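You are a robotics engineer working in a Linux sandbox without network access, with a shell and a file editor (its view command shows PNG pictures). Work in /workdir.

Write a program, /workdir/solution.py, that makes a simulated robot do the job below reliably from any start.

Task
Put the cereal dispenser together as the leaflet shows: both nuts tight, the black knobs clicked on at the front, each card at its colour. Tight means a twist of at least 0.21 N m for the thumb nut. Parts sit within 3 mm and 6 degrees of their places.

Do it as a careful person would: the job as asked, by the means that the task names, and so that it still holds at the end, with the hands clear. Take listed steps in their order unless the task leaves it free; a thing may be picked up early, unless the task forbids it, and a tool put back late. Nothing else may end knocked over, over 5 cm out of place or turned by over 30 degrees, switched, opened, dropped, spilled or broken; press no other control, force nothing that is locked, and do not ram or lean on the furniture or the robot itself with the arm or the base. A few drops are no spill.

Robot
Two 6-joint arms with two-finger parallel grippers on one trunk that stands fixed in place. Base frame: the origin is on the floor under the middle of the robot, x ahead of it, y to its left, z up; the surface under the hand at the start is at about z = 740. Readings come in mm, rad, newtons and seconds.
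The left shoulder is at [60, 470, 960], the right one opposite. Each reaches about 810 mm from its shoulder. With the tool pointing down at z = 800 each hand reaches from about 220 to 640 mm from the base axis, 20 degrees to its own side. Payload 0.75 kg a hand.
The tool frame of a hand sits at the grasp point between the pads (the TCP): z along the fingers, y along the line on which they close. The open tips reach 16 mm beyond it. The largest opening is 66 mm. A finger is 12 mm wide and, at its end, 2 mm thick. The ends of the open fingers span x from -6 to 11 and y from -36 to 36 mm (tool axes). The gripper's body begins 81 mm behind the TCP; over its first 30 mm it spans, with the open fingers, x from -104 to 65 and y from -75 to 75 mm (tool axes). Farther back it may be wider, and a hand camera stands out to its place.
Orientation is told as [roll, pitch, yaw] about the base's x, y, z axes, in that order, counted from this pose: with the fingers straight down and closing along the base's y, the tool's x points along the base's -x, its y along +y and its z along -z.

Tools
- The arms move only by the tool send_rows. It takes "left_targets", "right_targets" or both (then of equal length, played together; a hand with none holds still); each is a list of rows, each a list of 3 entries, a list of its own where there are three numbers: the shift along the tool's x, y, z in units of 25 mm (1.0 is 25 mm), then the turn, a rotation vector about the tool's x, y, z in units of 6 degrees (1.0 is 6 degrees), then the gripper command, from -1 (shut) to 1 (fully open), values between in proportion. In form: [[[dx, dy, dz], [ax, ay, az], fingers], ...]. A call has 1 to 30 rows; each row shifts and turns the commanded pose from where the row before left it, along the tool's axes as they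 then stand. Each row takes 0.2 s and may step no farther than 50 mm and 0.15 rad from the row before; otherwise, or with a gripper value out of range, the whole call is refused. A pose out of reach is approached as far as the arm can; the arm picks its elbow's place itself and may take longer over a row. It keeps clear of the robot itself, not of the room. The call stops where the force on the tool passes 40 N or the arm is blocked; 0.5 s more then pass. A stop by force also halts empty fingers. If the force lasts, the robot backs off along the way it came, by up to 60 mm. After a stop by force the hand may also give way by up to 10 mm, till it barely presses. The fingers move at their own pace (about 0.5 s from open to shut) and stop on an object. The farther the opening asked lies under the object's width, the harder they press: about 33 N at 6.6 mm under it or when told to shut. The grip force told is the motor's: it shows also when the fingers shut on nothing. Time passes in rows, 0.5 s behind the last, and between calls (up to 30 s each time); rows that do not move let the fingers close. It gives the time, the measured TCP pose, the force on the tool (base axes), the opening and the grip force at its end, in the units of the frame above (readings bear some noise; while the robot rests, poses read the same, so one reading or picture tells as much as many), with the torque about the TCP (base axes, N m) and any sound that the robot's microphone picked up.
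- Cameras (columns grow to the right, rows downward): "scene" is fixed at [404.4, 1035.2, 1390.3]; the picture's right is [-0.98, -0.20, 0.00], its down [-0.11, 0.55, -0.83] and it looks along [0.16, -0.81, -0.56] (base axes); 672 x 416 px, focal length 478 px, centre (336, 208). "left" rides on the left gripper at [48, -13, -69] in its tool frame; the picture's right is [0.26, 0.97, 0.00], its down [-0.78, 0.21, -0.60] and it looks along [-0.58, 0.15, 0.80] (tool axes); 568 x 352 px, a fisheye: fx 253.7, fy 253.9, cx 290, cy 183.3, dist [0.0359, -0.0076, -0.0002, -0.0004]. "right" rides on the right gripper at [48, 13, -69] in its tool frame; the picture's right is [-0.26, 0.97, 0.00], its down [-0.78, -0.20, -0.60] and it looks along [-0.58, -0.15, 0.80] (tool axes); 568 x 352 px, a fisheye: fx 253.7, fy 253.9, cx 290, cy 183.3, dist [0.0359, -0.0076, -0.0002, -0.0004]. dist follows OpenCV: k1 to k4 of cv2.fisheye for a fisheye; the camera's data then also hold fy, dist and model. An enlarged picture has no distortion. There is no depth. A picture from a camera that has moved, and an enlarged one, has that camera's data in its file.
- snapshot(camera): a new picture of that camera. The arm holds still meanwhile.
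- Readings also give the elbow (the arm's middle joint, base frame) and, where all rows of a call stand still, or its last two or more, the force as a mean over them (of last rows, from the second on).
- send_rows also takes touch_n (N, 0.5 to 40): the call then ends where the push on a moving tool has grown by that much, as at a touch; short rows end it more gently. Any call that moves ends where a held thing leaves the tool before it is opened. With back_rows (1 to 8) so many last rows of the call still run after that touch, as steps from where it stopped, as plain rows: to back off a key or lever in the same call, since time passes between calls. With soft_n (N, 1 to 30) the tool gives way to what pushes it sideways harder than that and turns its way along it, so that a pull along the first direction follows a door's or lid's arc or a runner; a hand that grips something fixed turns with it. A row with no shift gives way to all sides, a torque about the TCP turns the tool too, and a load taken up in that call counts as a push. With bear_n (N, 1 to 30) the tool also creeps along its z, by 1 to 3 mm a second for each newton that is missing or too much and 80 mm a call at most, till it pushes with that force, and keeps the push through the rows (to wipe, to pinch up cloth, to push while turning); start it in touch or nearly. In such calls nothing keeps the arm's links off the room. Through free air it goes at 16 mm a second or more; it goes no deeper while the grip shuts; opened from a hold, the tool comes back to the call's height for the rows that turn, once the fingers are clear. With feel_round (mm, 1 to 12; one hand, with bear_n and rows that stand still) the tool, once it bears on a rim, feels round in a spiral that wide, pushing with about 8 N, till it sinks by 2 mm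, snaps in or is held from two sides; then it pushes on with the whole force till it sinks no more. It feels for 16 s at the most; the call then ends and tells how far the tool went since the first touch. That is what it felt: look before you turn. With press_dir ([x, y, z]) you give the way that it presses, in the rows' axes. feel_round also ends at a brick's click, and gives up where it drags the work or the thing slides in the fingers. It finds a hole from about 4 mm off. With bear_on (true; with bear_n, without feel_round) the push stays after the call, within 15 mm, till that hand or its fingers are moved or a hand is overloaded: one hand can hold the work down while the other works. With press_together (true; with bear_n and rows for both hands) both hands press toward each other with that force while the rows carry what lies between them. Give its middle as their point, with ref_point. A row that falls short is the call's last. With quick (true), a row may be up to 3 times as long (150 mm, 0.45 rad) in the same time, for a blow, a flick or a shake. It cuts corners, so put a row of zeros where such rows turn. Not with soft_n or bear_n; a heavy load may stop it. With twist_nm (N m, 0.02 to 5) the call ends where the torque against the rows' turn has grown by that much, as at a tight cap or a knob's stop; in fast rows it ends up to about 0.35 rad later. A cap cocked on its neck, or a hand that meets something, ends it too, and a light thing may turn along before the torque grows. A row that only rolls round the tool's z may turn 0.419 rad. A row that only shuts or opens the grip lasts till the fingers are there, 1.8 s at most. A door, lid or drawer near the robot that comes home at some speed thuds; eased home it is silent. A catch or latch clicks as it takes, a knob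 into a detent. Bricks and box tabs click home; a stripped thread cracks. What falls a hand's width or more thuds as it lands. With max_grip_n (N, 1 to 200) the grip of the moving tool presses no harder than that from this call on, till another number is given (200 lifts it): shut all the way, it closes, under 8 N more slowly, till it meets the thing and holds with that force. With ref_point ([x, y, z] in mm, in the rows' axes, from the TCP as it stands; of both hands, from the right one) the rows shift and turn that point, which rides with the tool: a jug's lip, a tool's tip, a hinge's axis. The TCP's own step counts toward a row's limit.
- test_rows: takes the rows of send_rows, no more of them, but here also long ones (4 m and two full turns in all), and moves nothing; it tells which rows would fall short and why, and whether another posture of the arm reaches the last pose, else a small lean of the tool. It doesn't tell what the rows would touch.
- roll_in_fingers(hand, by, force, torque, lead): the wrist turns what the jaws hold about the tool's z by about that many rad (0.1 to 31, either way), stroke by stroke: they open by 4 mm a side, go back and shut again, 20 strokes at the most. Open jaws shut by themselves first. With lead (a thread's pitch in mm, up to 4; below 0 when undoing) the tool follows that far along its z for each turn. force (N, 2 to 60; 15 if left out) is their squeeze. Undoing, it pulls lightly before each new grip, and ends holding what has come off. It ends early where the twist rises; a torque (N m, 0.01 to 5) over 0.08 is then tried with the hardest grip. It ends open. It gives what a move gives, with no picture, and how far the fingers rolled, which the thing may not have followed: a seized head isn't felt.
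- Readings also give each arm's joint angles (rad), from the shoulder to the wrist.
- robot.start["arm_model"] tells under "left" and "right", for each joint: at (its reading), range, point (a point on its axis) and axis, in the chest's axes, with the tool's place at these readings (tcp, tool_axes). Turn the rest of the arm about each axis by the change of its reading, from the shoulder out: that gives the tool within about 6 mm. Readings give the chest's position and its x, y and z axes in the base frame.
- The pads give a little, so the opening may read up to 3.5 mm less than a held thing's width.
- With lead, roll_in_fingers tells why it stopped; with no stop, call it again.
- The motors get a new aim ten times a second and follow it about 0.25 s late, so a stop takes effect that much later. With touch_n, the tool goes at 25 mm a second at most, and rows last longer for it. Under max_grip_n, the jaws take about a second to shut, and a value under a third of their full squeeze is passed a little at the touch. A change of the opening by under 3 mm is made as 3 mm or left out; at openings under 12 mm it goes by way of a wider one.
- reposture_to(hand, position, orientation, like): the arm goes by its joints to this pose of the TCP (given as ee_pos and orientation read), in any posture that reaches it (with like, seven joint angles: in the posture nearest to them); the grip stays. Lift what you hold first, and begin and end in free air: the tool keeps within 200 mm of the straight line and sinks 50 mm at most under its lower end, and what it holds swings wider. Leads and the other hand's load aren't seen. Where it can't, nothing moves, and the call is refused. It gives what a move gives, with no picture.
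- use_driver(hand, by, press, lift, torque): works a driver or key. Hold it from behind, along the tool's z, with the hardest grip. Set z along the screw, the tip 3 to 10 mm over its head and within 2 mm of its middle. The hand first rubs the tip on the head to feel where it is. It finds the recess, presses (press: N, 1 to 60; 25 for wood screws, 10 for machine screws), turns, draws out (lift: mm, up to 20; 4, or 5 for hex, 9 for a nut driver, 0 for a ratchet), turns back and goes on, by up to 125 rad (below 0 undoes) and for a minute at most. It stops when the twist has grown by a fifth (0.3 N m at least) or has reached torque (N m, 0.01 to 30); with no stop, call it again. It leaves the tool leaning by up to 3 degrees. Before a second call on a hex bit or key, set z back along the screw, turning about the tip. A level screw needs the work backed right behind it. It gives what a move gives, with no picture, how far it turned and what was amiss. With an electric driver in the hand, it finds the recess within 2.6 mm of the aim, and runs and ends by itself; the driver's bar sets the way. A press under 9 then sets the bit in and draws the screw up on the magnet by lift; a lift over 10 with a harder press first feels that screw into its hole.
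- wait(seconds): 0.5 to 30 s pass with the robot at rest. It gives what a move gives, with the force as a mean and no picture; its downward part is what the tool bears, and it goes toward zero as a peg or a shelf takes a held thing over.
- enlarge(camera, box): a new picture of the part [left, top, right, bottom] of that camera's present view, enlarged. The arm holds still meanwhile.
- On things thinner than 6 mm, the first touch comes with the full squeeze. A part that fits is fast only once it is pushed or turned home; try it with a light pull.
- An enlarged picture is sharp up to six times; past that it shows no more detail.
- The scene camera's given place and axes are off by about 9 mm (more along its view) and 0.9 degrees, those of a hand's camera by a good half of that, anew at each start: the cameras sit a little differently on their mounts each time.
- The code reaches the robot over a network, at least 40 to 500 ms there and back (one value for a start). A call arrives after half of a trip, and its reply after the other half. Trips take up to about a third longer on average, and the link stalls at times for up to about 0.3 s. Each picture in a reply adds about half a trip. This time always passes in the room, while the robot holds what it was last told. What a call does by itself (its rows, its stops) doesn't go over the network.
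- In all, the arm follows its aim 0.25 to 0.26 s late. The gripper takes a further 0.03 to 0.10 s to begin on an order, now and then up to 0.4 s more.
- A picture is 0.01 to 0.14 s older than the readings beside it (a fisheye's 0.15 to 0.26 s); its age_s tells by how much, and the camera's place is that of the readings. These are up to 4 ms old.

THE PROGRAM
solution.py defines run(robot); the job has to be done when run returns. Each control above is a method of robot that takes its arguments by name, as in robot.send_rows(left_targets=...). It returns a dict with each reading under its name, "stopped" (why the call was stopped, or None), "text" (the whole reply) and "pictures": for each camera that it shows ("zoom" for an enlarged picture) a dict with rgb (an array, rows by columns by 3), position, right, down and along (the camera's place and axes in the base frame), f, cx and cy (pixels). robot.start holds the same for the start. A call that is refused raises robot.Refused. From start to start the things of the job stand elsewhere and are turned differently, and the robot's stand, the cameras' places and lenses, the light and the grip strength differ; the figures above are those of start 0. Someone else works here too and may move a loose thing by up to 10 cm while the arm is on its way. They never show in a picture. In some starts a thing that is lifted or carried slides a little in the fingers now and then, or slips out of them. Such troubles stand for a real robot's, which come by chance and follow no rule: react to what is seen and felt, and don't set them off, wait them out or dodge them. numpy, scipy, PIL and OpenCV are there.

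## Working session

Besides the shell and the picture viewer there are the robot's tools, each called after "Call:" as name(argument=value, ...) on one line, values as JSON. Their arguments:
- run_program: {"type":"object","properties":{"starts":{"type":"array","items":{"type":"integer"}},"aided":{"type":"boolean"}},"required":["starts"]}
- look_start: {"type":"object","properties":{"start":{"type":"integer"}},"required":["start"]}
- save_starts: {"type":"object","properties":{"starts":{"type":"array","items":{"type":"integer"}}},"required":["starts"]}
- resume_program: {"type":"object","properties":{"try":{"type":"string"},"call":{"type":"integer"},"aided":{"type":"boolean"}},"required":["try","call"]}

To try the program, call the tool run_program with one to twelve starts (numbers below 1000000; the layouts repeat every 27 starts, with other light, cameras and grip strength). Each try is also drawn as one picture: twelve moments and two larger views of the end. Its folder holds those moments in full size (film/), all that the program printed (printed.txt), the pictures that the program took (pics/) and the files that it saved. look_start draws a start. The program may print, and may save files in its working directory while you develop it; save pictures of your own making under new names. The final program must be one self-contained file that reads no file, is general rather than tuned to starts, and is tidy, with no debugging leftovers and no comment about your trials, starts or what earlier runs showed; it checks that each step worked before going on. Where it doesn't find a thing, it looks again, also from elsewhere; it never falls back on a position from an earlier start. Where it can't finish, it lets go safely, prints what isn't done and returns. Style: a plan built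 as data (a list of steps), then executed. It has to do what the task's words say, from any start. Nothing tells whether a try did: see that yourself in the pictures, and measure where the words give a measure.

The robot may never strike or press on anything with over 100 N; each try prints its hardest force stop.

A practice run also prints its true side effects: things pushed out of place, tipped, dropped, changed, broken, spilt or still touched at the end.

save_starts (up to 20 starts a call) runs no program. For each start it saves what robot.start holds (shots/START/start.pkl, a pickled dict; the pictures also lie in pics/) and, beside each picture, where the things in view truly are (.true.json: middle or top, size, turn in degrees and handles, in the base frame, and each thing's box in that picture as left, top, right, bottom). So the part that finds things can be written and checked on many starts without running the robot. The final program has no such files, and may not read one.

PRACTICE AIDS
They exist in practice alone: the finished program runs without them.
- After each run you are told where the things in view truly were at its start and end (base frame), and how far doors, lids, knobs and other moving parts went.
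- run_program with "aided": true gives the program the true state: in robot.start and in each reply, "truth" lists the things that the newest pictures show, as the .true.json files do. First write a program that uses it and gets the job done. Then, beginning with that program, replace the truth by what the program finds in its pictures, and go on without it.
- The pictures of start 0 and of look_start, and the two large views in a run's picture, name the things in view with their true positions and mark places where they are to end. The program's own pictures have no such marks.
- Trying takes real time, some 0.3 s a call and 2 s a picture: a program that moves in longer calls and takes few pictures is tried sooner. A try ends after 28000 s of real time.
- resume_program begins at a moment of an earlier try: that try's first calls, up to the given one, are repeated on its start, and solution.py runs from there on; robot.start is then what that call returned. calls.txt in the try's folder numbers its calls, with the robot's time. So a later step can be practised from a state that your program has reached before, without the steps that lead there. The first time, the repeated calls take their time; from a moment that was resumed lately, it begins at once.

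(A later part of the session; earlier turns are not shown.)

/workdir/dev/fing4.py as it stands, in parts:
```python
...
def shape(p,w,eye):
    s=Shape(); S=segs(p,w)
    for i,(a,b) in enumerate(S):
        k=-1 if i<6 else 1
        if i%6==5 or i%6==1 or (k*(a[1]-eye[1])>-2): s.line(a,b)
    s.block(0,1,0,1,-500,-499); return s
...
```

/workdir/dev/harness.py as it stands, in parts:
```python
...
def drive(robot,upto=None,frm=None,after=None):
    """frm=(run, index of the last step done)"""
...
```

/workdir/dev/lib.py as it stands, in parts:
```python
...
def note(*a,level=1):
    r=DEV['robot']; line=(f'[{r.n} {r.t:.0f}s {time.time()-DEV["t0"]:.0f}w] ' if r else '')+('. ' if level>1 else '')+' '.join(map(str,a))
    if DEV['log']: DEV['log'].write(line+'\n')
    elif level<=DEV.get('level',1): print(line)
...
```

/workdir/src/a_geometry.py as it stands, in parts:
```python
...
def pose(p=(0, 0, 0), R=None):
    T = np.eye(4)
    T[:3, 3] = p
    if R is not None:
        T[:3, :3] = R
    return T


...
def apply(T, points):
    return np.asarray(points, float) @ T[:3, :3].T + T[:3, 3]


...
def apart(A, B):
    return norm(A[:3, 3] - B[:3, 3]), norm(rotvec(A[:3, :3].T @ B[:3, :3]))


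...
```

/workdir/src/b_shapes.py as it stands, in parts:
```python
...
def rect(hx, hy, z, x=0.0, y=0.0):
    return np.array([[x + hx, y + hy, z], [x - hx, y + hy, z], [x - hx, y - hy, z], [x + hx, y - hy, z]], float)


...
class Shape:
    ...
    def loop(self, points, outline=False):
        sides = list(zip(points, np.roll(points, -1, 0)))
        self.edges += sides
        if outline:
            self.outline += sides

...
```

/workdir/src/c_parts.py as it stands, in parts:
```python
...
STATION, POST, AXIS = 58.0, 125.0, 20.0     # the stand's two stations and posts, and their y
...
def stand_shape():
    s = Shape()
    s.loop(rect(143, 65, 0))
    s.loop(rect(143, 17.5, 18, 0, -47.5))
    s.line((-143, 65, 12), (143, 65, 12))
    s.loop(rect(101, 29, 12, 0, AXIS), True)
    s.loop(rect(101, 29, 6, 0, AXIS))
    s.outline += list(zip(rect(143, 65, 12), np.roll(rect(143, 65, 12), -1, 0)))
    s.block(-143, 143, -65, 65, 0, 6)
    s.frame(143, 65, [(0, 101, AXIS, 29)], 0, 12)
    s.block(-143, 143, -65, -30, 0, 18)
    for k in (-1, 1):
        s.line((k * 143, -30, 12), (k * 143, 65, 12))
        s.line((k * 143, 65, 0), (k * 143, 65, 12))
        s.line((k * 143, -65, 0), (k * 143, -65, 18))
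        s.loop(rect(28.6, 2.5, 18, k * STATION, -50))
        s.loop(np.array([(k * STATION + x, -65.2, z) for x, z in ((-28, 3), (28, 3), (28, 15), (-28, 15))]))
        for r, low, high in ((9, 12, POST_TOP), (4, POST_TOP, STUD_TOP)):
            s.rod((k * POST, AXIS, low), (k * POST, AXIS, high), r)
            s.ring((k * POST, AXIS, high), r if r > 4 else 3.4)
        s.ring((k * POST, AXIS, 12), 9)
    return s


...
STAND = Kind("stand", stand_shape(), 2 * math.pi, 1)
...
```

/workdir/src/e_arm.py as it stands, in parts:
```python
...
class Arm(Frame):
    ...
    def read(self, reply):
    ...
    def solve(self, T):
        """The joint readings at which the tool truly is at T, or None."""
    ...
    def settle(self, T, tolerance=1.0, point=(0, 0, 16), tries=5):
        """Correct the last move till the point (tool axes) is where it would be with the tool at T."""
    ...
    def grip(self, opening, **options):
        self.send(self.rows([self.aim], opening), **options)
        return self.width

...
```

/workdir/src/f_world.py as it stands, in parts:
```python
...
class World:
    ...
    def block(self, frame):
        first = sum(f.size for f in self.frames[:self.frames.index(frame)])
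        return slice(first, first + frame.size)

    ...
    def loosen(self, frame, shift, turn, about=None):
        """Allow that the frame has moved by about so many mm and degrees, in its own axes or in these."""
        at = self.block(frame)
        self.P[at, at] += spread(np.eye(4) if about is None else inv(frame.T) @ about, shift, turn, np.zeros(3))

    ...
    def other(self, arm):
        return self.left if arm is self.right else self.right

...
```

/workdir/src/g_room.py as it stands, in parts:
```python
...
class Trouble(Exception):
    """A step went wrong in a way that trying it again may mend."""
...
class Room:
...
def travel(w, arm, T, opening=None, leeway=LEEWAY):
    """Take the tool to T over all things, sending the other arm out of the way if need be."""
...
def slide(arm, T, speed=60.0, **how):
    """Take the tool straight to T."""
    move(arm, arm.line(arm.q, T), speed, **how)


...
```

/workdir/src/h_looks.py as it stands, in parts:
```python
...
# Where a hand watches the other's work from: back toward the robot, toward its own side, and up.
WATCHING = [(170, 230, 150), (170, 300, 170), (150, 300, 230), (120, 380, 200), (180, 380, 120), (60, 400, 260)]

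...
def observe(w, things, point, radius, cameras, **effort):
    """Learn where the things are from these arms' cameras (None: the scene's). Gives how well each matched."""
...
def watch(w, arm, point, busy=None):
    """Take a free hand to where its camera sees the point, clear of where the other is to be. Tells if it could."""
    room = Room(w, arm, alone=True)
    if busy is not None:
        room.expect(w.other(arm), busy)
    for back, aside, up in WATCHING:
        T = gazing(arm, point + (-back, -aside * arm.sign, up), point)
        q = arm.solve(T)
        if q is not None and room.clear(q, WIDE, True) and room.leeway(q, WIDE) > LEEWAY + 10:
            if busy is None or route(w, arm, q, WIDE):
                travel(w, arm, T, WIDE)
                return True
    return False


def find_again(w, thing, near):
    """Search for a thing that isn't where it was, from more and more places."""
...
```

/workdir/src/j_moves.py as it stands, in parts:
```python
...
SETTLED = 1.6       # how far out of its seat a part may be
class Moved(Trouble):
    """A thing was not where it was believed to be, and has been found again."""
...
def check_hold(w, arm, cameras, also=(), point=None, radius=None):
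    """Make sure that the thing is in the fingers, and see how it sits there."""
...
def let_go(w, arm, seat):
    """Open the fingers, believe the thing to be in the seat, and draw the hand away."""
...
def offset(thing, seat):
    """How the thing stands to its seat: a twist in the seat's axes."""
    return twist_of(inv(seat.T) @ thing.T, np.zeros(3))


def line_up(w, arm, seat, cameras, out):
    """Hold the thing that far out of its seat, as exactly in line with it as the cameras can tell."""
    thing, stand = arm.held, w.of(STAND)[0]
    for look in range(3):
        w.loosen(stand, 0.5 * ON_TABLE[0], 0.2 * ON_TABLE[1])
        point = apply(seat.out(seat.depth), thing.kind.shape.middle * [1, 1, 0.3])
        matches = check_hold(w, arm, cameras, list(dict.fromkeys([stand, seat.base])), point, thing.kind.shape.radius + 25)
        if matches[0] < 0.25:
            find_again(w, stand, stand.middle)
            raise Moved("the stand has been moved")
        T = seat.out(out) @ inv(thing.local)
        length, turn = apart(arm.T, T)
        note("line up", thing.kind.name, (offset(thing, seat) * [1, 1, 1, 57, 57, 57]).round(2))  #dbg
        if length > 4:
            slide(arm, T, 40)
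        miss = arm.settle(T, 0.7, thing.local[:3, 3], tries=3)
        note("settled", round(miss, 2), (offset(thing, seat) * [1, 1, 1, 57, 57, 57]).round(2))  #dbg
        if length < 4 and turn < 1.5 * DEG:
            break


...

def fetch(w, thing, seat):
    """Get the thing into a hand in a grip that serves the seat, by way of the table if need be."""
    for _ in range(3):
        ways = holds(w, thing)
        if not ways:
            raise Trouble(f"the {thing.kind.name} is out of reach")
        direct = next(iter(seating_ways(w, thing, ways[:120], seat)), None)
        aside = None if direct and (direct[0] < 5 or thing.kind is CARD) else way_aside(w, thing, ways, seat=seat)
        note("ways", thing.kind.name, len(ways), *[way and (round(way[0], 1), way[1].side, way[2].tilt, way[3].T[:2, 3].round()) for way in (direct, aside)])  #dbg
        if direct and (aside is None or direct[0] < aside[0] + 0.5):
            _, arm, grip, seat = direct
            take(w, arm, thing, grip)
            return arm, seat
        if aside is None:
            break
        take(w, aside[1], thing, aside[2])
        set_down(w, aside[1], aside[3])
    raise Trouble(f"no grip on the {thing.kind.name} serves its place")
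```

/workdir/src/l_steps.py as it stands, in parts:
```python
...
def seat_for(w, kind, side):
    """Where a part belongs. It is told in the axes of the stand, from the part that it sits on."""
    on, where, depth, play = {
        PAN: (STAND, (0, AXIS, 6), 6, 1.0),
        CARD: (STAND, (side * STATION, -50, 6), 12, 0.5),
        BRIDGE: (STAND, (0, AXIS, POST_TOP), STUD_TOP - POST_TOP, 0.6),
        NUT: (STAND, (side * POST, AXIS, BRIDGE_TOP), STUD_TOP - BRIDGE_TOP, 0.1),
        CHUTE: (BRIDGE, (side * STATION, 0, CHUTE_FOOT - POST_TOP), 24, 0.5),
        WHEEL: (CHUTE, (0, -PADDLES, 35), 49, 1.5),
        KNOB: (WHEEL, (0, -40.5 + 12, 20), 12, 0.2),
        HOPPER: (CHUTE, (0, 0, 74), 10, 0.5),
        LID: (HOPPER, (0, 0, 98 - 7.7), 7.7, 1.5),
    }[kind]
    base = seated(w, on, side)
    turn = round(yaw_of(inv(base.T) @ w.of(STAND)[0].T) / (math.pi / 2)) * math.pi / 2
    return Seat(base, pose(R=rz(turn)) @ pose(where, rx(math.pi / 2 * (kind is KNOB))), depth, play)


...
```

```bash
cd /workdir; python - <<'E'
s=open('src/j_moves.py').read()
old=s[s.index('def line_up('):s.index('def fetch(')]
new='''def check_fit(w, arm, seat, cameras):
    """See how the thing in the hand stands to its seat."""
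    thing, stand = arm.held, w.of(STAND)[0]
    w.loosen(stand, 0.5 * ON_TABLE[0], 0.2 * ON_TABLE[1])
    point = apply(seat.out(seat.depth), thing.kind.shape.middle * [1, 1, 0.3])
    matches = check_hold(w, arm, cameras, list(dict.fromkeys([stand, seat.base])), point, thing.kind.shape.radius + 25)
    if matches[0] < 0.25:
        find_again(w, stand, stand.middle)
        raise Moved("the stand has been moved")
    note("check fit", thing.kind.name, (offset(thing, seat) * [1, 1, 1, 57, 57, 57]).round(2))  #dbg
    return offset(thing, seat)


def holding_at(thing, seat, out, aside=(0, 0)):
    """The tool's pose at which the thing in it is that far out of its seat and aside."""
    return seat.out(out) @ pose((*aside, 0)) @ inv(thing.local)


def line_up(w, arm, seat, cameras, out):
    """Hold the thing that far out of its seat, as exactly in line with it as the cameras can tell."""
    for _ in range(3):
        check_fit(w, arm, seat, cameras)
        T = holding_at(arm.held, seat, out)
        length, turn = apart(arm.T, T)
        if length < 5 and turn < 1.5 * DEG:
            break
        slide(arm, T, 40)


def sink(arm, seat, to, aside=(0, 0)):
    """Lower the thing in short steps till it is that far out of its seat, or is held up. Tells how far out it is."""
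    thing = arm.held
    while True:
        aim = max(to, min(offset(thing, seat)[2] - 6, seat.depth - 5))
        slide(arm, holding_at(thing, seat, aim, aside), 20, learn=False)
        out = offset(thing, seat)[2]
        note("sink", round(aim, 1), (offset(thing, seat) * [1, 1, 1, 57, 57, 57]).round(2), arm.force)  #dbg
        if aim <= to or out > aim + 2.8:
            return out


def peck(w, arm, seat, cameras, tries=18):
    """Bring the thing down on spots ever farther round its seat, till it goes in."""
    thing, drift = arm.held, np.zeros(2)
    for k in range(tries):
        if k % 3 == 0:
            line_up(w, arm, seat, cameras, seat.depth + 4)
        spot = 0.55 * math.sqrt(k) * np.array([math.cos(2.4 * k), math.sin(2.4 * k)])
        over = holding_at(thing, seat, seat.depth + 4, spot - drift)
        miss = arm.settle(over, 0.7, thing.local[:3, 3], tries=2)
        note("peck", k, spot, drift, round(miss, 1), (offset(thing, seat) * [1, 1, 1, 57, 57, 57]).round(2))  #dbg
        if sink(arm, seat, -2.5, spot - drift) < SETTLED:
            miss = check_fit(w, arm, seat, cameras)
            if miss[2] < SETTLED and norm(miss[3:5]) < 3 * DEG:
                return
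        drift += 0.5 * np.clip(offset(thing, seat)[:2] - spot, -2, 2)
        slide(arm, holding_at(thing, seat, seat.depth + 4, offset(thing, seat)[:2]), 25)
    raise Trouble(f"the {thing.kind.name} didn't go into its place")


def bring_over(w, arm, seat):
    """Carry the thing in the hand over its seat, and have the other hand watch. Gives the cameras to look with."""
    thing = arm.held
    travel(w, arm, holding_at(thing, seat, seat.depth + 18))
    watching = watch(w, w.other(arm), seat.out(seat.depth)[:3, 3], arm.solve(seat.T @ thing.grip.pose))
    return [arm, None] + [w.other(arm)] * watching


def insert(w, arm, seat):
    """Put the thing in the hand into its seat."""
    thing = arm.held
    cameras = bring_over(w, arm, seat)
    peck(w, arm, seat, cameras)
    let_go(w, arm, seat)
    w.loosen(thing, 1.5, 60 / thing.kind.shape.radius)
    observe(w, [thing], thing.middle, thing.kind.shape.radius + 10, cameras)
    note("placed", thing.kind.name, (offset(thing, seat) * [1, 1, 1, 57, 57, 57]).round(2))  #dbg


'''
s=s.replace(old,new)
open('src/j_moves.py','w').write(s)
s=open('src/h_looks.py').read()
s=s.replace("WATCHING = [(170, 230, 150),","WATCHING = [(190, 60, 130), (190, 140, 140), (170, 230, 150),")
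s=s.replace("""    room = Room(w, arm, alone=True)
    if busy is not None:
""","""    room = Room(w, arm, alone=busy is None)
    if busy is not None:
""")
open('src/h_looks.py','w').write(s)
s=open('src/l_steps.py').read()
s=s.replace("PAN: (STAND, (0, AXIS, 6), 6, 1.0)","PAN: (STAND, (0, AXIS, 7.5), 4.5, 1.0)")
open('src/l_steps.py','w').write(s)
s=open('src/c_parts.py').read()
s=s.replace("s.loop(rect(101, 29, 6, 0, AXIS))","s.loop(rect(101, 29, 7.5, 0, AXIS))").replace("s.block(-143, 143, -65, 65, 0, 6)","s.block(-143, 143, -65, 65, 0, 7.5)")
open('src/c_parts.py','w').write(s)
E
cat > solution.py <<'E'
import sys
sys.path.insert(0,'/workdir/dev')
from harness import *
def run(robot):
    drive(robot,15,(15,1))
E
cat > /workdir/dev/lg <<'E'
#!/bin/bash
# lg RUN [pattern]
for d in /workdir/runs/$1*; do echo "== $(basename $d)"; grep -v '\] \. \|CREEP' $d/log.txt | grep -E "${2:-.}" | sed -E 's/ +/ /g; s/\[ /[/g; s/np\.float64//g; s/array//g; s/ [0-9]+w\]/]/' | cut -c1-${W:-170}; done
E
chmod +x dev/lg
```

```text
(no output)
```

Call:
resume_program(try="015_start43", call=141)

```text
start 43: the program ran to its end; ended at 2328 s after 1198 calls; force stops 0; side effects: cd hopper1 is still touched; picture: runs/019_start43/film.png
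truly, at the start (base frame, mm): cereal stand middle [485.0, 80.0, 806.0], turned -90.0 degrees; crumb pan middle [261.0, 73.0, 749.0], turned -91.0 degrees; bridge board middle [352.0, 75.0, 746.0], turned -94.0 degrees; cereal chute middle [640.0, 101.0, 782.0], turned -136.0 degrees; paddle wheel middle [371.0, 263.0, 760.0], turned -90.0 degrees; cereal hopper middle [540.0, 312.0, 789.0], turned -97.0 degrees; hopper lid middle [486.0, 446.0, 756.0], turned -67.0 degrees; cereal chute middle [640.0, -13.0, 782.0], turned -125.0 degrees; paddle wheel middle [343.0, -134.0, 760.0], turned -92.0 degrees; cereal hopper middle [615.0, -169.0, 789.0], turned 125.0 degrees; hopper lid middle [569.0, -355.0, 756.0], turned -114.0 degrees; name card middle [320.0, -331.0, 766.0], turned -91.0 degrees; name card middle [368.0, -332.0, 766.0], turned -91.0 degrees; thumb nut middle [256.0, 260.0, 747.0], turned -112.0 degrees; wheel knob middle [359.0, 347.0, 751.0], turned 160.0 degrees; thumb nut middle [250.0, -124.0, 747.0], turned -97.0 degrees
truly, at the end (base frame, mm): cereal stand middle [425.0, 4.0, 806.0], turned -91.0 degrees; crumb pan middle [444.0, 4.0, 756.0], turned -91.0 degrees; bridge board middle [446.0, 5.0, 851.0], turned 89.0 degrees; cereal chute middle [447.0, 63.0, 875.0], turned -91.0 degrees; paddle wheel middle [438.0, 63.0, 888.0], turned -91.0 degrees; cereal hopper middle [447.0, 63.0, 958.0], turned -91.0 degrees; hopper lid middle [486.0, 446.0, 756.0], turned -67.0 degrees; cereal chute middle [445.0, -53.0, 875.0], turned -91.0 degrees; paddle wheel middle [436.0, -53.0, 888.0], turned -91.0 degrees; cereal hopper middle [448.0, -57.0, 969.0], turned 178.0 degrees; hopper lid middle [569.0, -355.0, 756.0], turned -114.0 degrees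; name card middle [372.0, 63.0, 769.0], turned -91.0 degrees; name card middle [371.0, -53.0, 769.0], turned -91.0 degrees; thumb nut middle [256.0, 260.0, 747.0], turned -112.0 degrees; wheel knob middle [359.0, 347.0, 751.0], turned 160.0 degrees; thumb nut middle [250.0, -124.0, 747.0], turned -97.0 degrees
left card in its slot: the card didn't go into its place
right hopper on its chute: the hopper didn't go into its place
right hopper on its chute: the hopper didn't go into its place
right hopper on its chute: the hopper didn't go into its place
right hopper on its chute: the hopper didn't go into its place
right hopper on its chute: the hopper didn't go into its place
right hopper on its chute: the hopper didn't go into its place
```

```bash
cd /workdir; dev/lg 019 | head -150
```

```text
== 019_start43
[141 0s] STEP 2 crumb pan in its recess
[141 0s] ways pan 22 (0.7, 'right', 20, ([447., 1.])) None
[150 312s] gripped pan right tilt 20 miss 0.4 width 55.1 of 55 26.3
[152 315s] in hand pan [-1.2 -0.5 1. -1.4 -0.4 0.9] [0.62]
[157 328s] in hand pan [0.9 -0.4 0. -1.7 -0.5 0.4] [0.51 0.49]
[157 328s] check fit pan [-3.55 1.15 19.98 0.42 0.21 0.54]
[161 333s] in hand pan [1. -0.4 0.4 -1.7 -0.6 0.2] [0.55 0.47]
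[161 333s] check fit pan [-2.03 -2.17 8.91 -0.69 0.39 0.34]
[163 339s] peck 0 [0. 0.] [0. 0.] 1.1 [-0.92 0.65 7.69 0.16 0.16 0.25]
[164 341s] sink -0.5 [2.76 -2.25 4.59 -0.34 -0.71 -0.22] [-6.2 -7.1 4.7]
[167 346s] peck 1 [-0.41 0.37] [1. -1.] 2.2 [-3.55 0.92 8.51 0.35 0.19 -0.18]
[168 348s] sink -0.5 [-0.65 2.33 -0.01 -0.02 0.13 -0.03] [1.6 1.3 4.2]
[169 350s] sink -2.5 [-0.65 2.14 -0.58 0.11 -0.09 0.04] [3.6 5.4 5.8]
[172 350s] in hand pan [-0.3 -0.5 -1.1 -0.9 0. 0.8] [0.58 0.61]
[172 350s] check fit pan [-0.36 2.57 0.81 -0.27 0.55 -0.92]
[177 356s] placed pan [-0.16 1.67 -1.81 0.85 0.44 -0.49]
[177 356s] STEP 3 telling the cards' colours
[181 367s] colours card rightZ [121.5 97. 30. ] [64. 42. 23.]
[185 375s] colours stand leftZ [94. 75. 25.] [51. 35. 27.]
[185 375s] card differences [0.21 0.32 -0.15] [0.24 0.31 -0.26]
[185 375s] STEP 4 left card in its slot
[185 375s] ways card 17 (1.2, 'right', 20, ([377., 61.])) None
[194 393s] gripped card right tilt 20 miss 0.5 width 2.9 of 4 25.6
[197 395s] in hand card [-0.8 0.1 0.5 0.1 0.6 -0.1] [0.6]
[202 414s] in hand card [-0.5 -0.1 -0. -0.1 -0.2 -0.4] [0.49 0.66]
[202 414s] check fit card [0.96 1.02 20.19 -0.19 0.32 0.87]
[204 419s] peck 0 [0. 0.] [0. 0.] 4.6 [-2.26 4.05 24.74 0.91 0.88 -0.25]
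[205 422s] sink 7 [-3.29 0.55 12.95 0.37 0.61 0.49] [-10.6 -17.4 6.8]
[208 427s] peck 1 [-0.41 0.37] [-1. 0.27] 1.2 [0.7 1.31 16.05 0.04 -0.07 -0.32]
[209 429s] sink 7 [-0.01 2.1 11.61 0.09 0.41 -0.32] [2.1 2.7 9.4]
[212 434s] peck 2 [0.07 -0.77] [-0.8 1.14] 0.8 [1.05 -1.13 16.98 0.18 0.09 -0.06]
[213 436s] sink 7 [-0.82 0.26 12.08 0.36 0.38 -0.16] [-10. -16.1 6.5]
[217 438s] in hand card [-0.5 -0.1 -0.1 -0.3 0.1 -0.3] [0.56 0.65]
[217 438s] check fit card [-0.28 2.41 15.22 -0.18 -0.09 -0.15]
[218 442s] peck 3 [0.58 0.76] [-1.25 1.66] 0.5 [1.56 -1.3 16.38 -0.05 -0.18 0.31]
[219 444s] sink 7 [-0.76 -0.5 11.78 0.04 0.38 0.09] [5.2 6.6 11. ]
[222 449s] peck 4 [-1.08 -0.19] [-1.92 1.03] 2.0 [2.8 -1.77 13.47 -0.15 -0.27 -0.07]
[223 451s] sink 7 [-0.96 -1.14 11.79 0.15 0.17 -0.12] [-12. -17.8 6.1]
[226 456s] peck 5 [1.04 -0.66] [-1.85 0.56] 0.7 [2.19 -1.06 17.28 -0.12 0.12 -0.02]
[227 458s] sink 7 [-0.12 0.41 12.49 0.55 0.75 -0.14] [7.5 8.6 12.5]
[230 460s] in hand card [-0.6 -0.2 -0.5 -0.5 0.5 -0.2] [0.59 0.64]
[230 460s] check fit card [1.13 -0.49 12.89 -0.23 -0.56 -0.05]
[232 465s] peck 6 [-0.35 1.3 ] [-2.43 1.09] 0.7 [2. -0.49 14.9 0. -0.24 0.05]
[233 467s] sink 7 [-0.16 1.01 12.35 0.14 0.6 -0.22] [4.2 6.9 10.6]
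[236 473s] peck 7 [-0.67 -1.29] [-2.34 0.95] 1.1 [1.07 -3.11 16.14 0.08 0.15 0.47]
[237 475s] sink 7 [-2.7 0.04 12.53 0.48 0.75 -0. ] [-8.1 -11.5 6.2]
[239 479s] peck 8 [1.46 0.53] [-3.34 1.61] 0.4 [4.94 -1.49 16.55 -0.29 0.04 -0.13]
[240 480s] sink 7 [5.22 -0. 12.2 0.1 0.09 -0.25] [-3.4 -7. 9.1]
[244 482s] in hand card [-0.5 -0.2 -0.4 -0.5 0.6 -0.1] [0.59 0.65]
[244 482s] check fit card [5.09 0.6 16.32 -0.04 -0.18 0.14]
[247 487s] in hand card [-0.3 -0.1 -0.5 -0.6 0.6 -0.3] [0.52 0.63]
[247 487s] check fit card [0.59 0.93 15.36 0.09 0.05 0.34]
[248 490s] peck 9 [-1.53 0.63] [-2.34 1.34] 0.5 [0.81 -1.26 16.56 0.17 -0.04 -0.23]
[249 492s] sink 7 [-1.16 -0.76 12.1 0.04 0.59 -0.21] [-12.1 -17.7 6.7]
[251 496s] peck 10 [0.74 -1.58] [-2.16 0.65] 0.5 [2.37 -2.15 16.54 -0.24 -0.05 -0.07]
[252 498s] sink 7 [1.24 -0.71 11.99 0.2 0.53 -0.36] [-1. -1.1 8.8]
[255 503s] peck 11 [0.55 1.74] [-1.91 1.08] 0.7 [3.02 1.13 15.89 0.13 0.06 0.05]
[256 505s] sink 7 [1.34 2.68 11.28 0.49 0.57 -0.15] [-8.1 -12.4 6.3]
[260 506s] in hand card [-0.6 -0.1 -0.5 -0.4 0.9 -0.4] [0.59 0.64]
[260 506s] check fit card [3.16 1.74 14.49 0.06 -0.38 0.11]
[261 511s] peck 12 [-1.65 -0.96] [-1.51 1.55] 0.5 [-0.23 -2.12 17.16 0.2 0.06 -0.26]
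[262 513s] sink 7 [-1.59 -2.52 12.19 0.12 0.51 -0.34] [-6.8 -8.9 11.3]
[265 518s] peck 13 [1.94 -0.42] [-1.49 0.77] 0.7 [4.13 -1.01 15.91 0.05 -0.04 -0.03]
[266 520s] sink 7 [2.63 -0.78 12.87 0.17 0.38 0.11] [-1.9 -5.1 10.1]
[269 525s] peck 14 [-1.18 1.68] [-1.14 0.59] 1.3 [1.19 1.12 12.74 -0.14 -0.23 -0.32]
[270 527s] sink 6.7 [-0.63 1.01 11.75 0.01 0.31 0.07] [2.4 3.3 6.7]
[273 529s] in hand card [-0.5 -0.1 -0.8 -0.2 1.1 -0.3] [0.51 0.65]
[273 529s] check fit card [-1.1 1.62 18.56 0.12 -0.19 0.15]
[275 534s] peck 15 [-0.27 -2.11] [-0.86 0.26] 0.7 [1.21 -2.06 15.45 0.24 -0.11 0.01]
[276 536s] sink 7 [-0.54 -2.32 11.88 0.33 0.35 0. ] [3.1 2.5 6.5]
[279 541s] peck 16 [1.68 1.42] [-0.99 0.15] 1.2 [3.62 0.6 17.1 -0.13 0.07 -0.18]
[280 543s] sink 7 [1.91 1.58 11.65 0.01 0.32 -0.06] [-11.5 -16.7 5.7]
[283 548s] peck 17 [-2.27 0.09] [-0.88 0.23] 1.2 [-2.26 0.64 18.21 0.1 -0.01 0.05]
[284 550s] sink 7 [-3.1 1.34 12.66 0.35 0.45 -0.14] [0.7 0.2 7.4]
[285 552s] TROUBLE left card in its slot the card didn't go into its place
[287 555s] ways card 1 (0.2, 'right', 20, ([377., 60.])) None
[291 560s] in hand card [-0.8 -0. -0.8 -0. 1.5 -0.2] [0.5 0.68]
[291 560s] check fit card [-0.77 0.12 29.26 0.3 -0.43 -0.04]
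[294 563s] in hand card [-0.4 -0.1 -1.1 -0.2 1.2 -0.3] [0.54 0.63]
[294 563s] check fit card [0.32 2.16 17.42 0.12 0.12 0.28]
[296 568s] peck 0 [0. 0.] [0. 0.] 0.5 [0.3 0.39 15.35 -0.03 0.05 -0.22]
[297 570s] sink 7 [-1.57 -0.3 11.83 0.1 0.34 0.12] [4.2 3.7 8.1]
[300 575s] peck 1 [-0.41 0.37] [-0.79 -0.15] 0.9 [1.28 0.64 14.19 -0.12 0. -0.02]
[301 577s] sink 7 [-1. 1.78 11.87 0.3 0.35 -0.17] [-11. -15.7 5.2]
[304 582s] peck 2 [0.07 -0.77] [-1.09 0.56] 1.8 [1.74 -3.05 14.47 -0.18 0.07 0.2 ]
[305 584s] sink 7 [0.37 -2.1 12.91 0.03 0.15 -0.34] [-10.9 -18.2 5.9]
[308 586s] in hand card [-0.4 -0.1 -0.7 -0.4 1.1 -0.1] [0.63 0.65]
[308 586s] check fit card [0.86 -2.73 14.04 -0.29 -0.04 -0.26]
[309 590s] peck 3 [0.58 0.76] [-0.94 -0.1 ] 0.5 [1.9 0.52 16.83 -0.23 -0.08 -0. ]
[310 592s] sink 7 [0.99 0.64 12.39 0.27 0.37 0.05] [5.1 6.9 6.7]
[313 596s] peck 4 [-1.08 -0.19] [-0.73 -0.16] 1.1 [-1.33 0.4 18.03 0.05 0.2 -0. ]
[314 599s] sink 7 [-1.89 -0.33 11.84 0.09 0.14 0.16] [-0.4 -1.5 7.1]
[317 604s] peck 5 [1.04 -0.66] [-1.13 -0.23] 0.6 [2.77 -0.4 15.17 -0.27 0.18 -0.35]
[318 606s] sink 7 [2.33 0.8 12.03 -0. 0.08 0.01] [-13. -17.7 6.1]
[322 608s] in hand card [-0.5 -0.1 -0.8 -0.5 1. -0.3] [0.6 0.64]
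[322 608s] check fit card [3.72 0.68 16.39 -0.2 -0.3 -0.08]
[324 614s] peck 6 [-0.35 1.3 ] [-0.49 0.5 ] 1.9 [0.26 -1.14 15.78 -0.19 -0.36 0.17]
[325 616s] sink 7 [-3.17 1.35 13.09 0.46 0.57 0.17] [0.6 0.2 7.6]
[328 621s] peck 7 [-0.67 -1.29] [-1.49 0.52] 1.7 [0.53 -0.14 17.65 0.28 0.08 -0.2 ]
[329 623s] sink 7 [0.81 -1.98 12.36 0.27 0.3 0.15] [-5.3 -10.2 9.6]
[332 628s] peck 8 [1.46 0.53] [-0.75 0.18] 0.7 [1.9 -0.28 14.24 0.19 0.01 0.15]
[333 630s] sink 7 [0.28 1.25 12.13 0.19 0.5 -0.15] [-12.3 -18.3 5.2]
[336 632s] in hand card [-0.6 -0.1 -1.1 -0.3 1. -0.3] [0.55 0.66]
[336 632s] check fit card [0.95 1.83 16.06 0.21 -0.13 0.1 ]
[338 637s] peck 9 [-1.53 0.63] [-1.34 0.54] 2.5 [0.83 -2.15 13.88 -0.46 -0.07 0.04]
[339 639s] sink 7 [-3.4 2.68 12.67 0.67 0.9 -0. ] [-1.6 -3.2 3.2]
[342 645s] peck 10 [0.74 -1.58] [-2.27 1.54] 3.2 [6.1 -3.77 13.04 -0.13 -0.19 -0.15]
[343 647s] sink 7 [2.05 -2.55 12.8 0.33 0.25 -0.01] [-11.9 -18.1 6.7]
[346 652s] peck 11 [0.55 1.74] [-1.62 1.05] 2.4 [0.55 2.45 20.63 0.15 0.19 -0.05]
[347 654s] sink 7 [-0.18 3.34 12.76 0.23 0.53 -0.2 ] [2.8 1.7 7.2]
[350 656s] in hand card [-0.4 -0.1 -1.2 -0.4 1.3 -0.3] [0.56 0.64]
[350 656s] check fit card [0.19 3.12 13.91 0.05 -0.16 -0.18]
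[352 661s] peck 12 [-1.65 -0.96] [-1.98 1.84] 3.4 [1.24 -6.12 16.47 -0.22 -0.39 0.42]
[353 663s] sink 7 [1.04 -3.02 6. -0.18 -0.2 0. ] [-1.9 -3.2 4.2]
[354 665s] sink 0.0 [-0.03 -3.57 0.59 -0.14 -0.1 -0.04] [-1.4 -1.3 5. ]
[355 667s] sink -2.5 [-0.6 -3.49 0.78 -0.07 0.04 0.1 ] [5.5 6.2 12. ]
[357 667s] in hand card [-0.5 -0.1 -1. -1.1 1.3 -0.4] [0.57 0.62]
[357 667s] check fit card [-0.2 -4.09 0.26 -0.79 -0.04 0.39]
[361 672s] placed card [0.41 -3.74 0.15 -0.42 0.01 0.18]
[361 672s] STEP 5 right card in its slot
[361 672s] ways card 18 (0.5, 'right', 0, ([375., -56.])) None
[370 693s] gripped card right tilt 0 miss 1.1 width 2.9 of 4 25.9
[372 695s] in hand card [0.5 -0.4 3.5 -0.1 0.2 0.2] [0.67]
[376 703s] in hand card [0.9 -0. -0.1 0.2 0.3 -0.1] [0.55 0.61]
[376 703s] check fit card [2.51 3.32 27.25 0.24 -0.59 -0.31]
[379 706s] in hand card [1. -0. -0.2 -0.2 0.4 -0.5] [0.63 0.62]
[379 706s] check fit card [0. 1.01 12.81 -0.16 -0.15 0.35]
[381 712s] peck 0 [0. 0.] [0. 0.] 0.7 [-0.31 0.38 17.65 0.16 0.11 0.01]
[382 714s] sink 7 [0.32 -0.59 11.84 0.17 0.11 0.05] [-3.7 -6. 8.6]
[385 719s] peck 1 [-0.41 0.37] [0.16 -0.3 ] 0.6 [-0.64 0.07 16.15 -0.06 -0.01 -0.33]
[386 721s] sink 7 [-0.5 1.35 12.48 0.08 0.17 -0.45] [1.9 3. 11.9]
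[389 726s] peck 2 [0.07 -0.77] [0.11 0.19] 1.2 [0.97 -1.69 15.49 -0.09 -0.06 0.12]
[390 728s] sink 7 [-1.1 -0.85 12.36 0.27 0.24 0.11] [-1.7 -2. 9.9]
[393 730s] in hand card [1. 0. -0.2 -0.4 0.8 -0.4] [0.65 0.59]
[393 730s] check fit card [-0.81 -2.41 14.53 0.01 -0.44 -0.19]
[395 735s] peck 3 [0.58 0.76] [-0.47 0.16] 0.8 [1.32 1.37 16.34 -0.1 0.16 -0.08]
[396 737s] sink 7 [2.3 3.64 11.4 0.77 -0.21 0.43] [0. -0.6 13.4]
[398 741s] peck 4 [-1.08 -0.19] [0.39 1.16] 0.3 [-1.43 -1.14 16.83 -0.04 0.25 0.04]
[399 743s] sink 7 [-0.14 0.35 11.64 0.58 -0.28 0.27] [-4.9 -7.1 10. ]
[402 748s] peck 5 [1.04 -0.66] [0.86 1.43] 2.2 [2.35 -1.55 15.98 0.34 -0.6 0.21]
[403 750s] sink 7 [1.44 -1.82 11.84 -0.08 -0.22 -0.25] [-2.8 -4.3 11.2]
[406 751s] in hand card [1. 0.1 -0.5 -0.7 1.2 -0.5] [0.66 0.64]
[406 751s] check fit card [1.93 -1.92 14.22 -0.52 -0.24 -0.26]
[408 756s] peck 6 [-0.35 1.3 ] [1.06 0.85] 3.3 [-3.76 2.71 19.17 0.04 0.34 -0.07]
[409 758s] sink 7 [-3.84 2.21 12.28 0.37 0.59 0.07] [8.2 10.1 13.8]
[412 764s] peck 7 [-0.67 -1.29] [0.06 1.3 ] 0.3 [-1.01 -2.39 15.93 0.24 0.18 0.04]
[413 766s] sink 7 [-1.55 -1.91 11.8 0.34 0.32 -0.2 ] [-4.6 -6.6 9.4]
[416 771s] peck 8 [1.46 0.53] [-0.38 0.99] 0.7 [1.22 -0.84 17.49 -0.01 0.24 0.36]
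[417 773s] sink 7 [1.09 -0.6 12.27 0.39 0.36 0.02] [-8.6 -10.8 8.1]
```

```bash
cd /workdir; dev/lg 019 'STEP|placed|TROUBLE|ways|gripped|SOUND|CALL' | tail -n +14 | head -60; dev/lg 019 | sed -n '/STEP 6/,/STEP 11/p' | grep -E 'STEP|sink|placed' | head -90
```

```text
[361 672s] ways card 18 (0.5, 'right', 0, ([375., -56.])) None
[370 693s] gripped card right tilt 0 miss 1.1 width 2.9 of 4 25.9
[456 833s] placed card [-0.71 -2.99 0.23 1.73 0.15 -0.22]
[456 833s] STEP 6 bridge on the posts
[456 833s] ways bridge 4 (1.7, 'left', -15, ([445., 1.])) None
[465 853s] gripped bridge left tilt -15 miss 1.2 width 58.3 of 59 25.9
[515 935s] placed bridge [0.61 0.15 -2.37 0.16 0.06 -0.04]
[515 935s] STEP 7 left chute in the bridge
[515 935s] ways chute 38 (1.9, 'left', 40, ([447., 59.])) None
[525 960s] gripped chute left tilt 40 miss 0.8 width 57.1 of 58 26.0
[549 1004s] placed chute [-1. -0.24 0.26 0.1 0.03 -0.05]
[549 1004s] STEP 8 right chute in the bridge
[549 1004s] ways chute 2 (5.7, 'right', 50, ([446., -57.])) ((7.6), 'right', 50, ([272., 24.]))
[559 1030s] gripped chute right tilt 50 miss 2.3 width 2.0 of 3 26.1
[586 1070s] placed chute [1.36 0.25 0.52 0.27 -0.06 -0.24]
[586 1070s] STEP 9 left wheel in its chute
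[586 1070s] ways wheel 11 (1.2, 'left', 10, ([438., 58.])) None
[592 1085s] gripped wheel left tilt 10 miss 0.7 width 23.8 of 24.6 26.2
[619 1135s] placed wheel [-0.47 -0.11 -1.02 0.43 3.5 -0.48]
[619 1135s] STEP 10 right wheel in its chute
[619 1135s] ways wheel 15 (1.1, 'right', 20, ([435., -54.])) None
[628 1155s] gripped wheel right tilt 20 miss 0.8 width 23.8 of 24.6 26.0
[676 1245s] placed wheel [0.91 0.32 -0.55 -0.5 -3.9 -0.42]
[676 1245s] STEP 11 left hopper on its chute
[676 1245s] ways hopper 471 (0.6, 'left', 20, ([446., 58.])) None
[685 1264s] gripped hopper left tilt 20 miss 3.0 width 2.3 of 3 25.6
[714 1315s] placed hopper [-1.56 0.98 1.45 0.26 0.89 0.07]
[714 1315s] STEP 12 right hopper on its chute
[714 1315s] ways hopper 159 (0.6, 'right', 20, ([445., -56.])) None
[721 1331s] gripped hopper right tilt 20 miss 0.6 width 2.3 of 3 25.9
[835 1522s] TROUBLE right hopper on its chute the hopper didn't go into its place
[837 1525s] ways hopper 1 (0.2, 'right', 20, ([445., -56.])) None
[946 1698s] TROUBLE right hopper on its chute the hopper didn't go into its place
[948 1701s] ways hopper 1 (0.2, 'right', 20, ([444., -55.])) None
[1049 1863s] TROUBLE right hopper on its chute the hopper didn't go into its place
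[1051 1866s] ways hopper 1 (0.2, 'right', 20, ([445., -56.])) None
[1147 2019s] TROUBLE right hopper on its chute the hopper didn't go into its place
[1149 2022s] ways hopper 1 (0.2, 'right', 20, ([445., -56.])) None
[1249 2183s] TROUBLE right hopper on its chute the hopper didn't go into its place
[1251 2186s] ways hopper 1 (0.2, 'right', 20, ([445., -56.])) None
[1339 2328s] TROUBLE right hopper on its chute the hopper didn't go into its place
[456 833s] STEP 6 bridge on the posts
[481 886s] sink 20.5 [1.07 -0.17 23.08 0.24 -0.07 0.04] [-1.9 2.6 1.5]
[482 888s] sink 17.1 [-0.14 0.43 20.34 0.19 0.05 -0.08] [3.7 -4.1 4.2]
[486 896s] sink 20.5 [-0.27 1.01 21.39 0.03 -0.04 -0.01] [3.8 -4.1 4.3]
[487 898s] sink 15.4 [-0.89 -0.95 13.43 -0.25 0.27 0.05] [6.6 -6. 2.7]
[488 900s] sink 7.4 [0.31 -0.01 9.37 -0.03 -0.02 0.03] [5.5 -3. 3.6]
[489 901s] sink 3.4 [0.46 0.34 6.22 0.03 -0.04 0.08] [3.9 -3.8 4.6]
[492 908s] sink 20.5 [0.36 -2.04 24.67 0.38 -0.45 -0.31] [20.4 -20.6 0.5]
[503 922s] sink 20.5 [0. -0.2 18.39 -0.33 0.1 -0.2 ] [4.9 -4. 3.3]
[504 924s] sink 12.4 [1.18 -0.34 12.63 -0.12 -0.03 -0.25] [1.5 -0.2 3.1]
[505 926s] sink 6.6 [-0.48 0.66 4.25 -0.2 0.23 0.03] [-5.7 3.9 1.4]
[506 928s] sink -1.8 [-0.91 0.68 -2.23 -0.09 0.23 0.04] [-7.1 7.2 1.8]
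[507 929s] sink -2.5 [0.42 0.82 -2.79 -0.2 0.03 0.01] [-22.4 21.1 -1.5]
[515 935s] placed bridge [0.61 0.15 -2.37 0.16 0.06 -0.04]
[515 935s] STEP 7 left chute in the bridge
[538 990s] sink 19 [-0.22 -1. 19.22 -0.21 0.03 -0.04] [-0.1 -0.4 3.9]
[539 992s] sink 13.2 [-1.25 -1.44 14.71 -0.34 0.26 -0.14] [1.7 -3.8 5. ]
[540 993s] sink 8.7 [-1.5 -0.44 10.83 -0.3 0.22 -0.11] [1.1 -3.6 5.2]
[541 995s] sink 4.8 [-1.01 -0.23 6.63 -0.18 0.02 -0.07] [-0.3 -2. 5.6]
[542 997s] sink 0.6 [-0.6 -0.74 2.72 -0.12 0.08 -0.07] [-0.4 -4.2 4.4]
[543 999s] sink -2.5 [-0.66 -0.98 0.3 -0.11 0.06 0.04] [-0.2 -2.3 5.1]
[549 1004s] placed chute [-1. -0.24 0.26 0.1 0.03 -0.05]
[549 1004s] STEP 8 right chute in the bridge
[573 1054s] sink 19 [0.58 -0.34 21.02 -0.21 -0.08 0.12] [2.7 1.9 4.9]
[574 1056s] sink 15.0 [0.55 0.56 16.68 0.05 -0.06 0.15] [2.2 0.9 5. ]
[575 1058s] sink 10.7 [0.89 -0.08 11.71 -0.07 -0.04 0.31] [4.8 1.7 4.4]
[576 1060s] sink 5.7 [0.4 0.63 7.17 -0.1 -0.16 0.2 ] [3.1 1.5 3.9]
[577 1062s] sink 1.2 [0.81 1.06 2.67 -0.05 -0.18 0.44] [2.8 1.6 4.7]
[578 1064s] sink -2.5 [1.27 0.03 0.52 -0.12 -0.29 0.24] [2.8 0.5 6.7]
[586 1070s] placed chute [1.36 0.25 0.52 0.27 -0.06 -0.24]
[586 1070s] STEP 9 left wheel in its chute
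[605 1115s] sink 44 [-1.99 -0.97 44.55 -0.25 0.28 0.05] [18.6 -19.8 3.8]
[606 1117s] sink 38.5 [-3.48 -0.29 36.29 -0.35 0.89 -0.03] [-9.3 10. -1.8]
[607 1119s] sink 30.3 [-1.09 -0.19 32.94 -0.07 0.08 -0.26] [18.4 -18.9 4.8]
[608 1121s] sink 26.9 [-1.37 0.21 26.63 -0.11 0.29 -0.36] [-0.2 0.5 3.3]
[609 1122s] sink 20.6 [-1.18 0.32 20.97 -0.04 0.21 -0.5 ] [3.8 -3.9 5.7]
[610 1124s] sink 15.0 [-1.45 0.53 16.06 -0.05 0.27 -0.03] [-0.7 0. 3.1]
[611 1126s] sink 10.1 [-1.19 -0.15 8.59 -0.14 0.49 -0.16] [4.9 -3.5 5.7]
[612 1128s] sink 2.6 [-1.89 -0.04 2.3 -0.2 0.37 -0.19] [12.2 -12.8 -1. ]
[613 1130s] sink -2.5 [-1.19 -0.07 1.04 0.14 0.21 -0.31] [-8. 9. 6.]
[619 1135s] placed wheel [-0.47 -0.11 -1.02 0.43 3.5 -0.48]
[619 1135s] STEP 10 right wheel in its chute
[641 1185s] sink 44 [1.2 0.41 41.82 0.07 -0.45 -0.31] [2.6 3.9 5.4]
[642 1187s] sink 35.8 [-0.18 -0.46 28.88 -0.37 -0.4 -0.18] [5.6 6. 5.8]
[643 1189s] sink 22.9 [-0.28 2.37 25.6 0.3 -0.22 -0.67] [14.3 17.3 1.7]
[644 1190s] sink 19.6 [-0.67 -0.34 22.97 -0.09 0.07 -0.04] [13.2 17.5 1.2]
[648 1198s] sink 43.7 [-1.17 2.84 49.02 0.15 0.5 -0.52] [15.1 17.7 4.1]
[652 1206s] sink 44 [-0.96 -2.51 46.54 0.07 0.48 0.02] [5.4 9.1 12.8]
[653 1207s] sink 40.5 [-0.94 -0.82 45.51 0.49 0.55 -0.18] [4.1 7.5 11.6]
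[661 1219s] sink 44 [1.97 -1.23 43.98 -0.04 0.1 0.15] [2.1 3.2 6.3]
[662 1221s] sink 38.0 [2.33 -1.14 37.87 -0.02 0.03 0.16] [3. 3.7 5. ]
[663 1223s] sink 31.9 [1.46 -0.65 33.09 0.12 0.28 0.23] [4. 5.3 7.3]
[664 1225s] sink 27.1 [2.6 -1.07 27.91 0.07 0.18 0.07] [2.8 4.3 5.7]
[665 1226s] sink 21.9 [1.17 -1.82 22.25 -0.02 0.27 0.11] [-6.8 -10.3 -0.4]
[666 1228s] sink 16.2 [1.86 -1.16 16.23 0.07 0.03 0.09] [2.1 4.9 5.1]
[667 1230s] sink 10.2 [2.28 -1.17 10.54 0.07 -0.08 0.19] [2.9 5.3 5.6]
[668 1232s] sink 4.5 [1.64 -1.07 4.7 0.03 0.03 0.18] [2.9 4.4 5.2]
[669 1234s] sink -1.3 [2.04 -1.59 -0.32 0.02 0.16 0.11] [3.8 6.3 6.7]
[670 1235s] sink -2.5 [0.76 -0.43 -0.11 0.24 0.33 0.23] [-2.6 -2.7 2.6]
[676 1245s] placed wheel [0.91 0.32 -0.55 -0.5 -3.9 -0.42]
[676 1245s] STEP 11 left hopper on its chute
```

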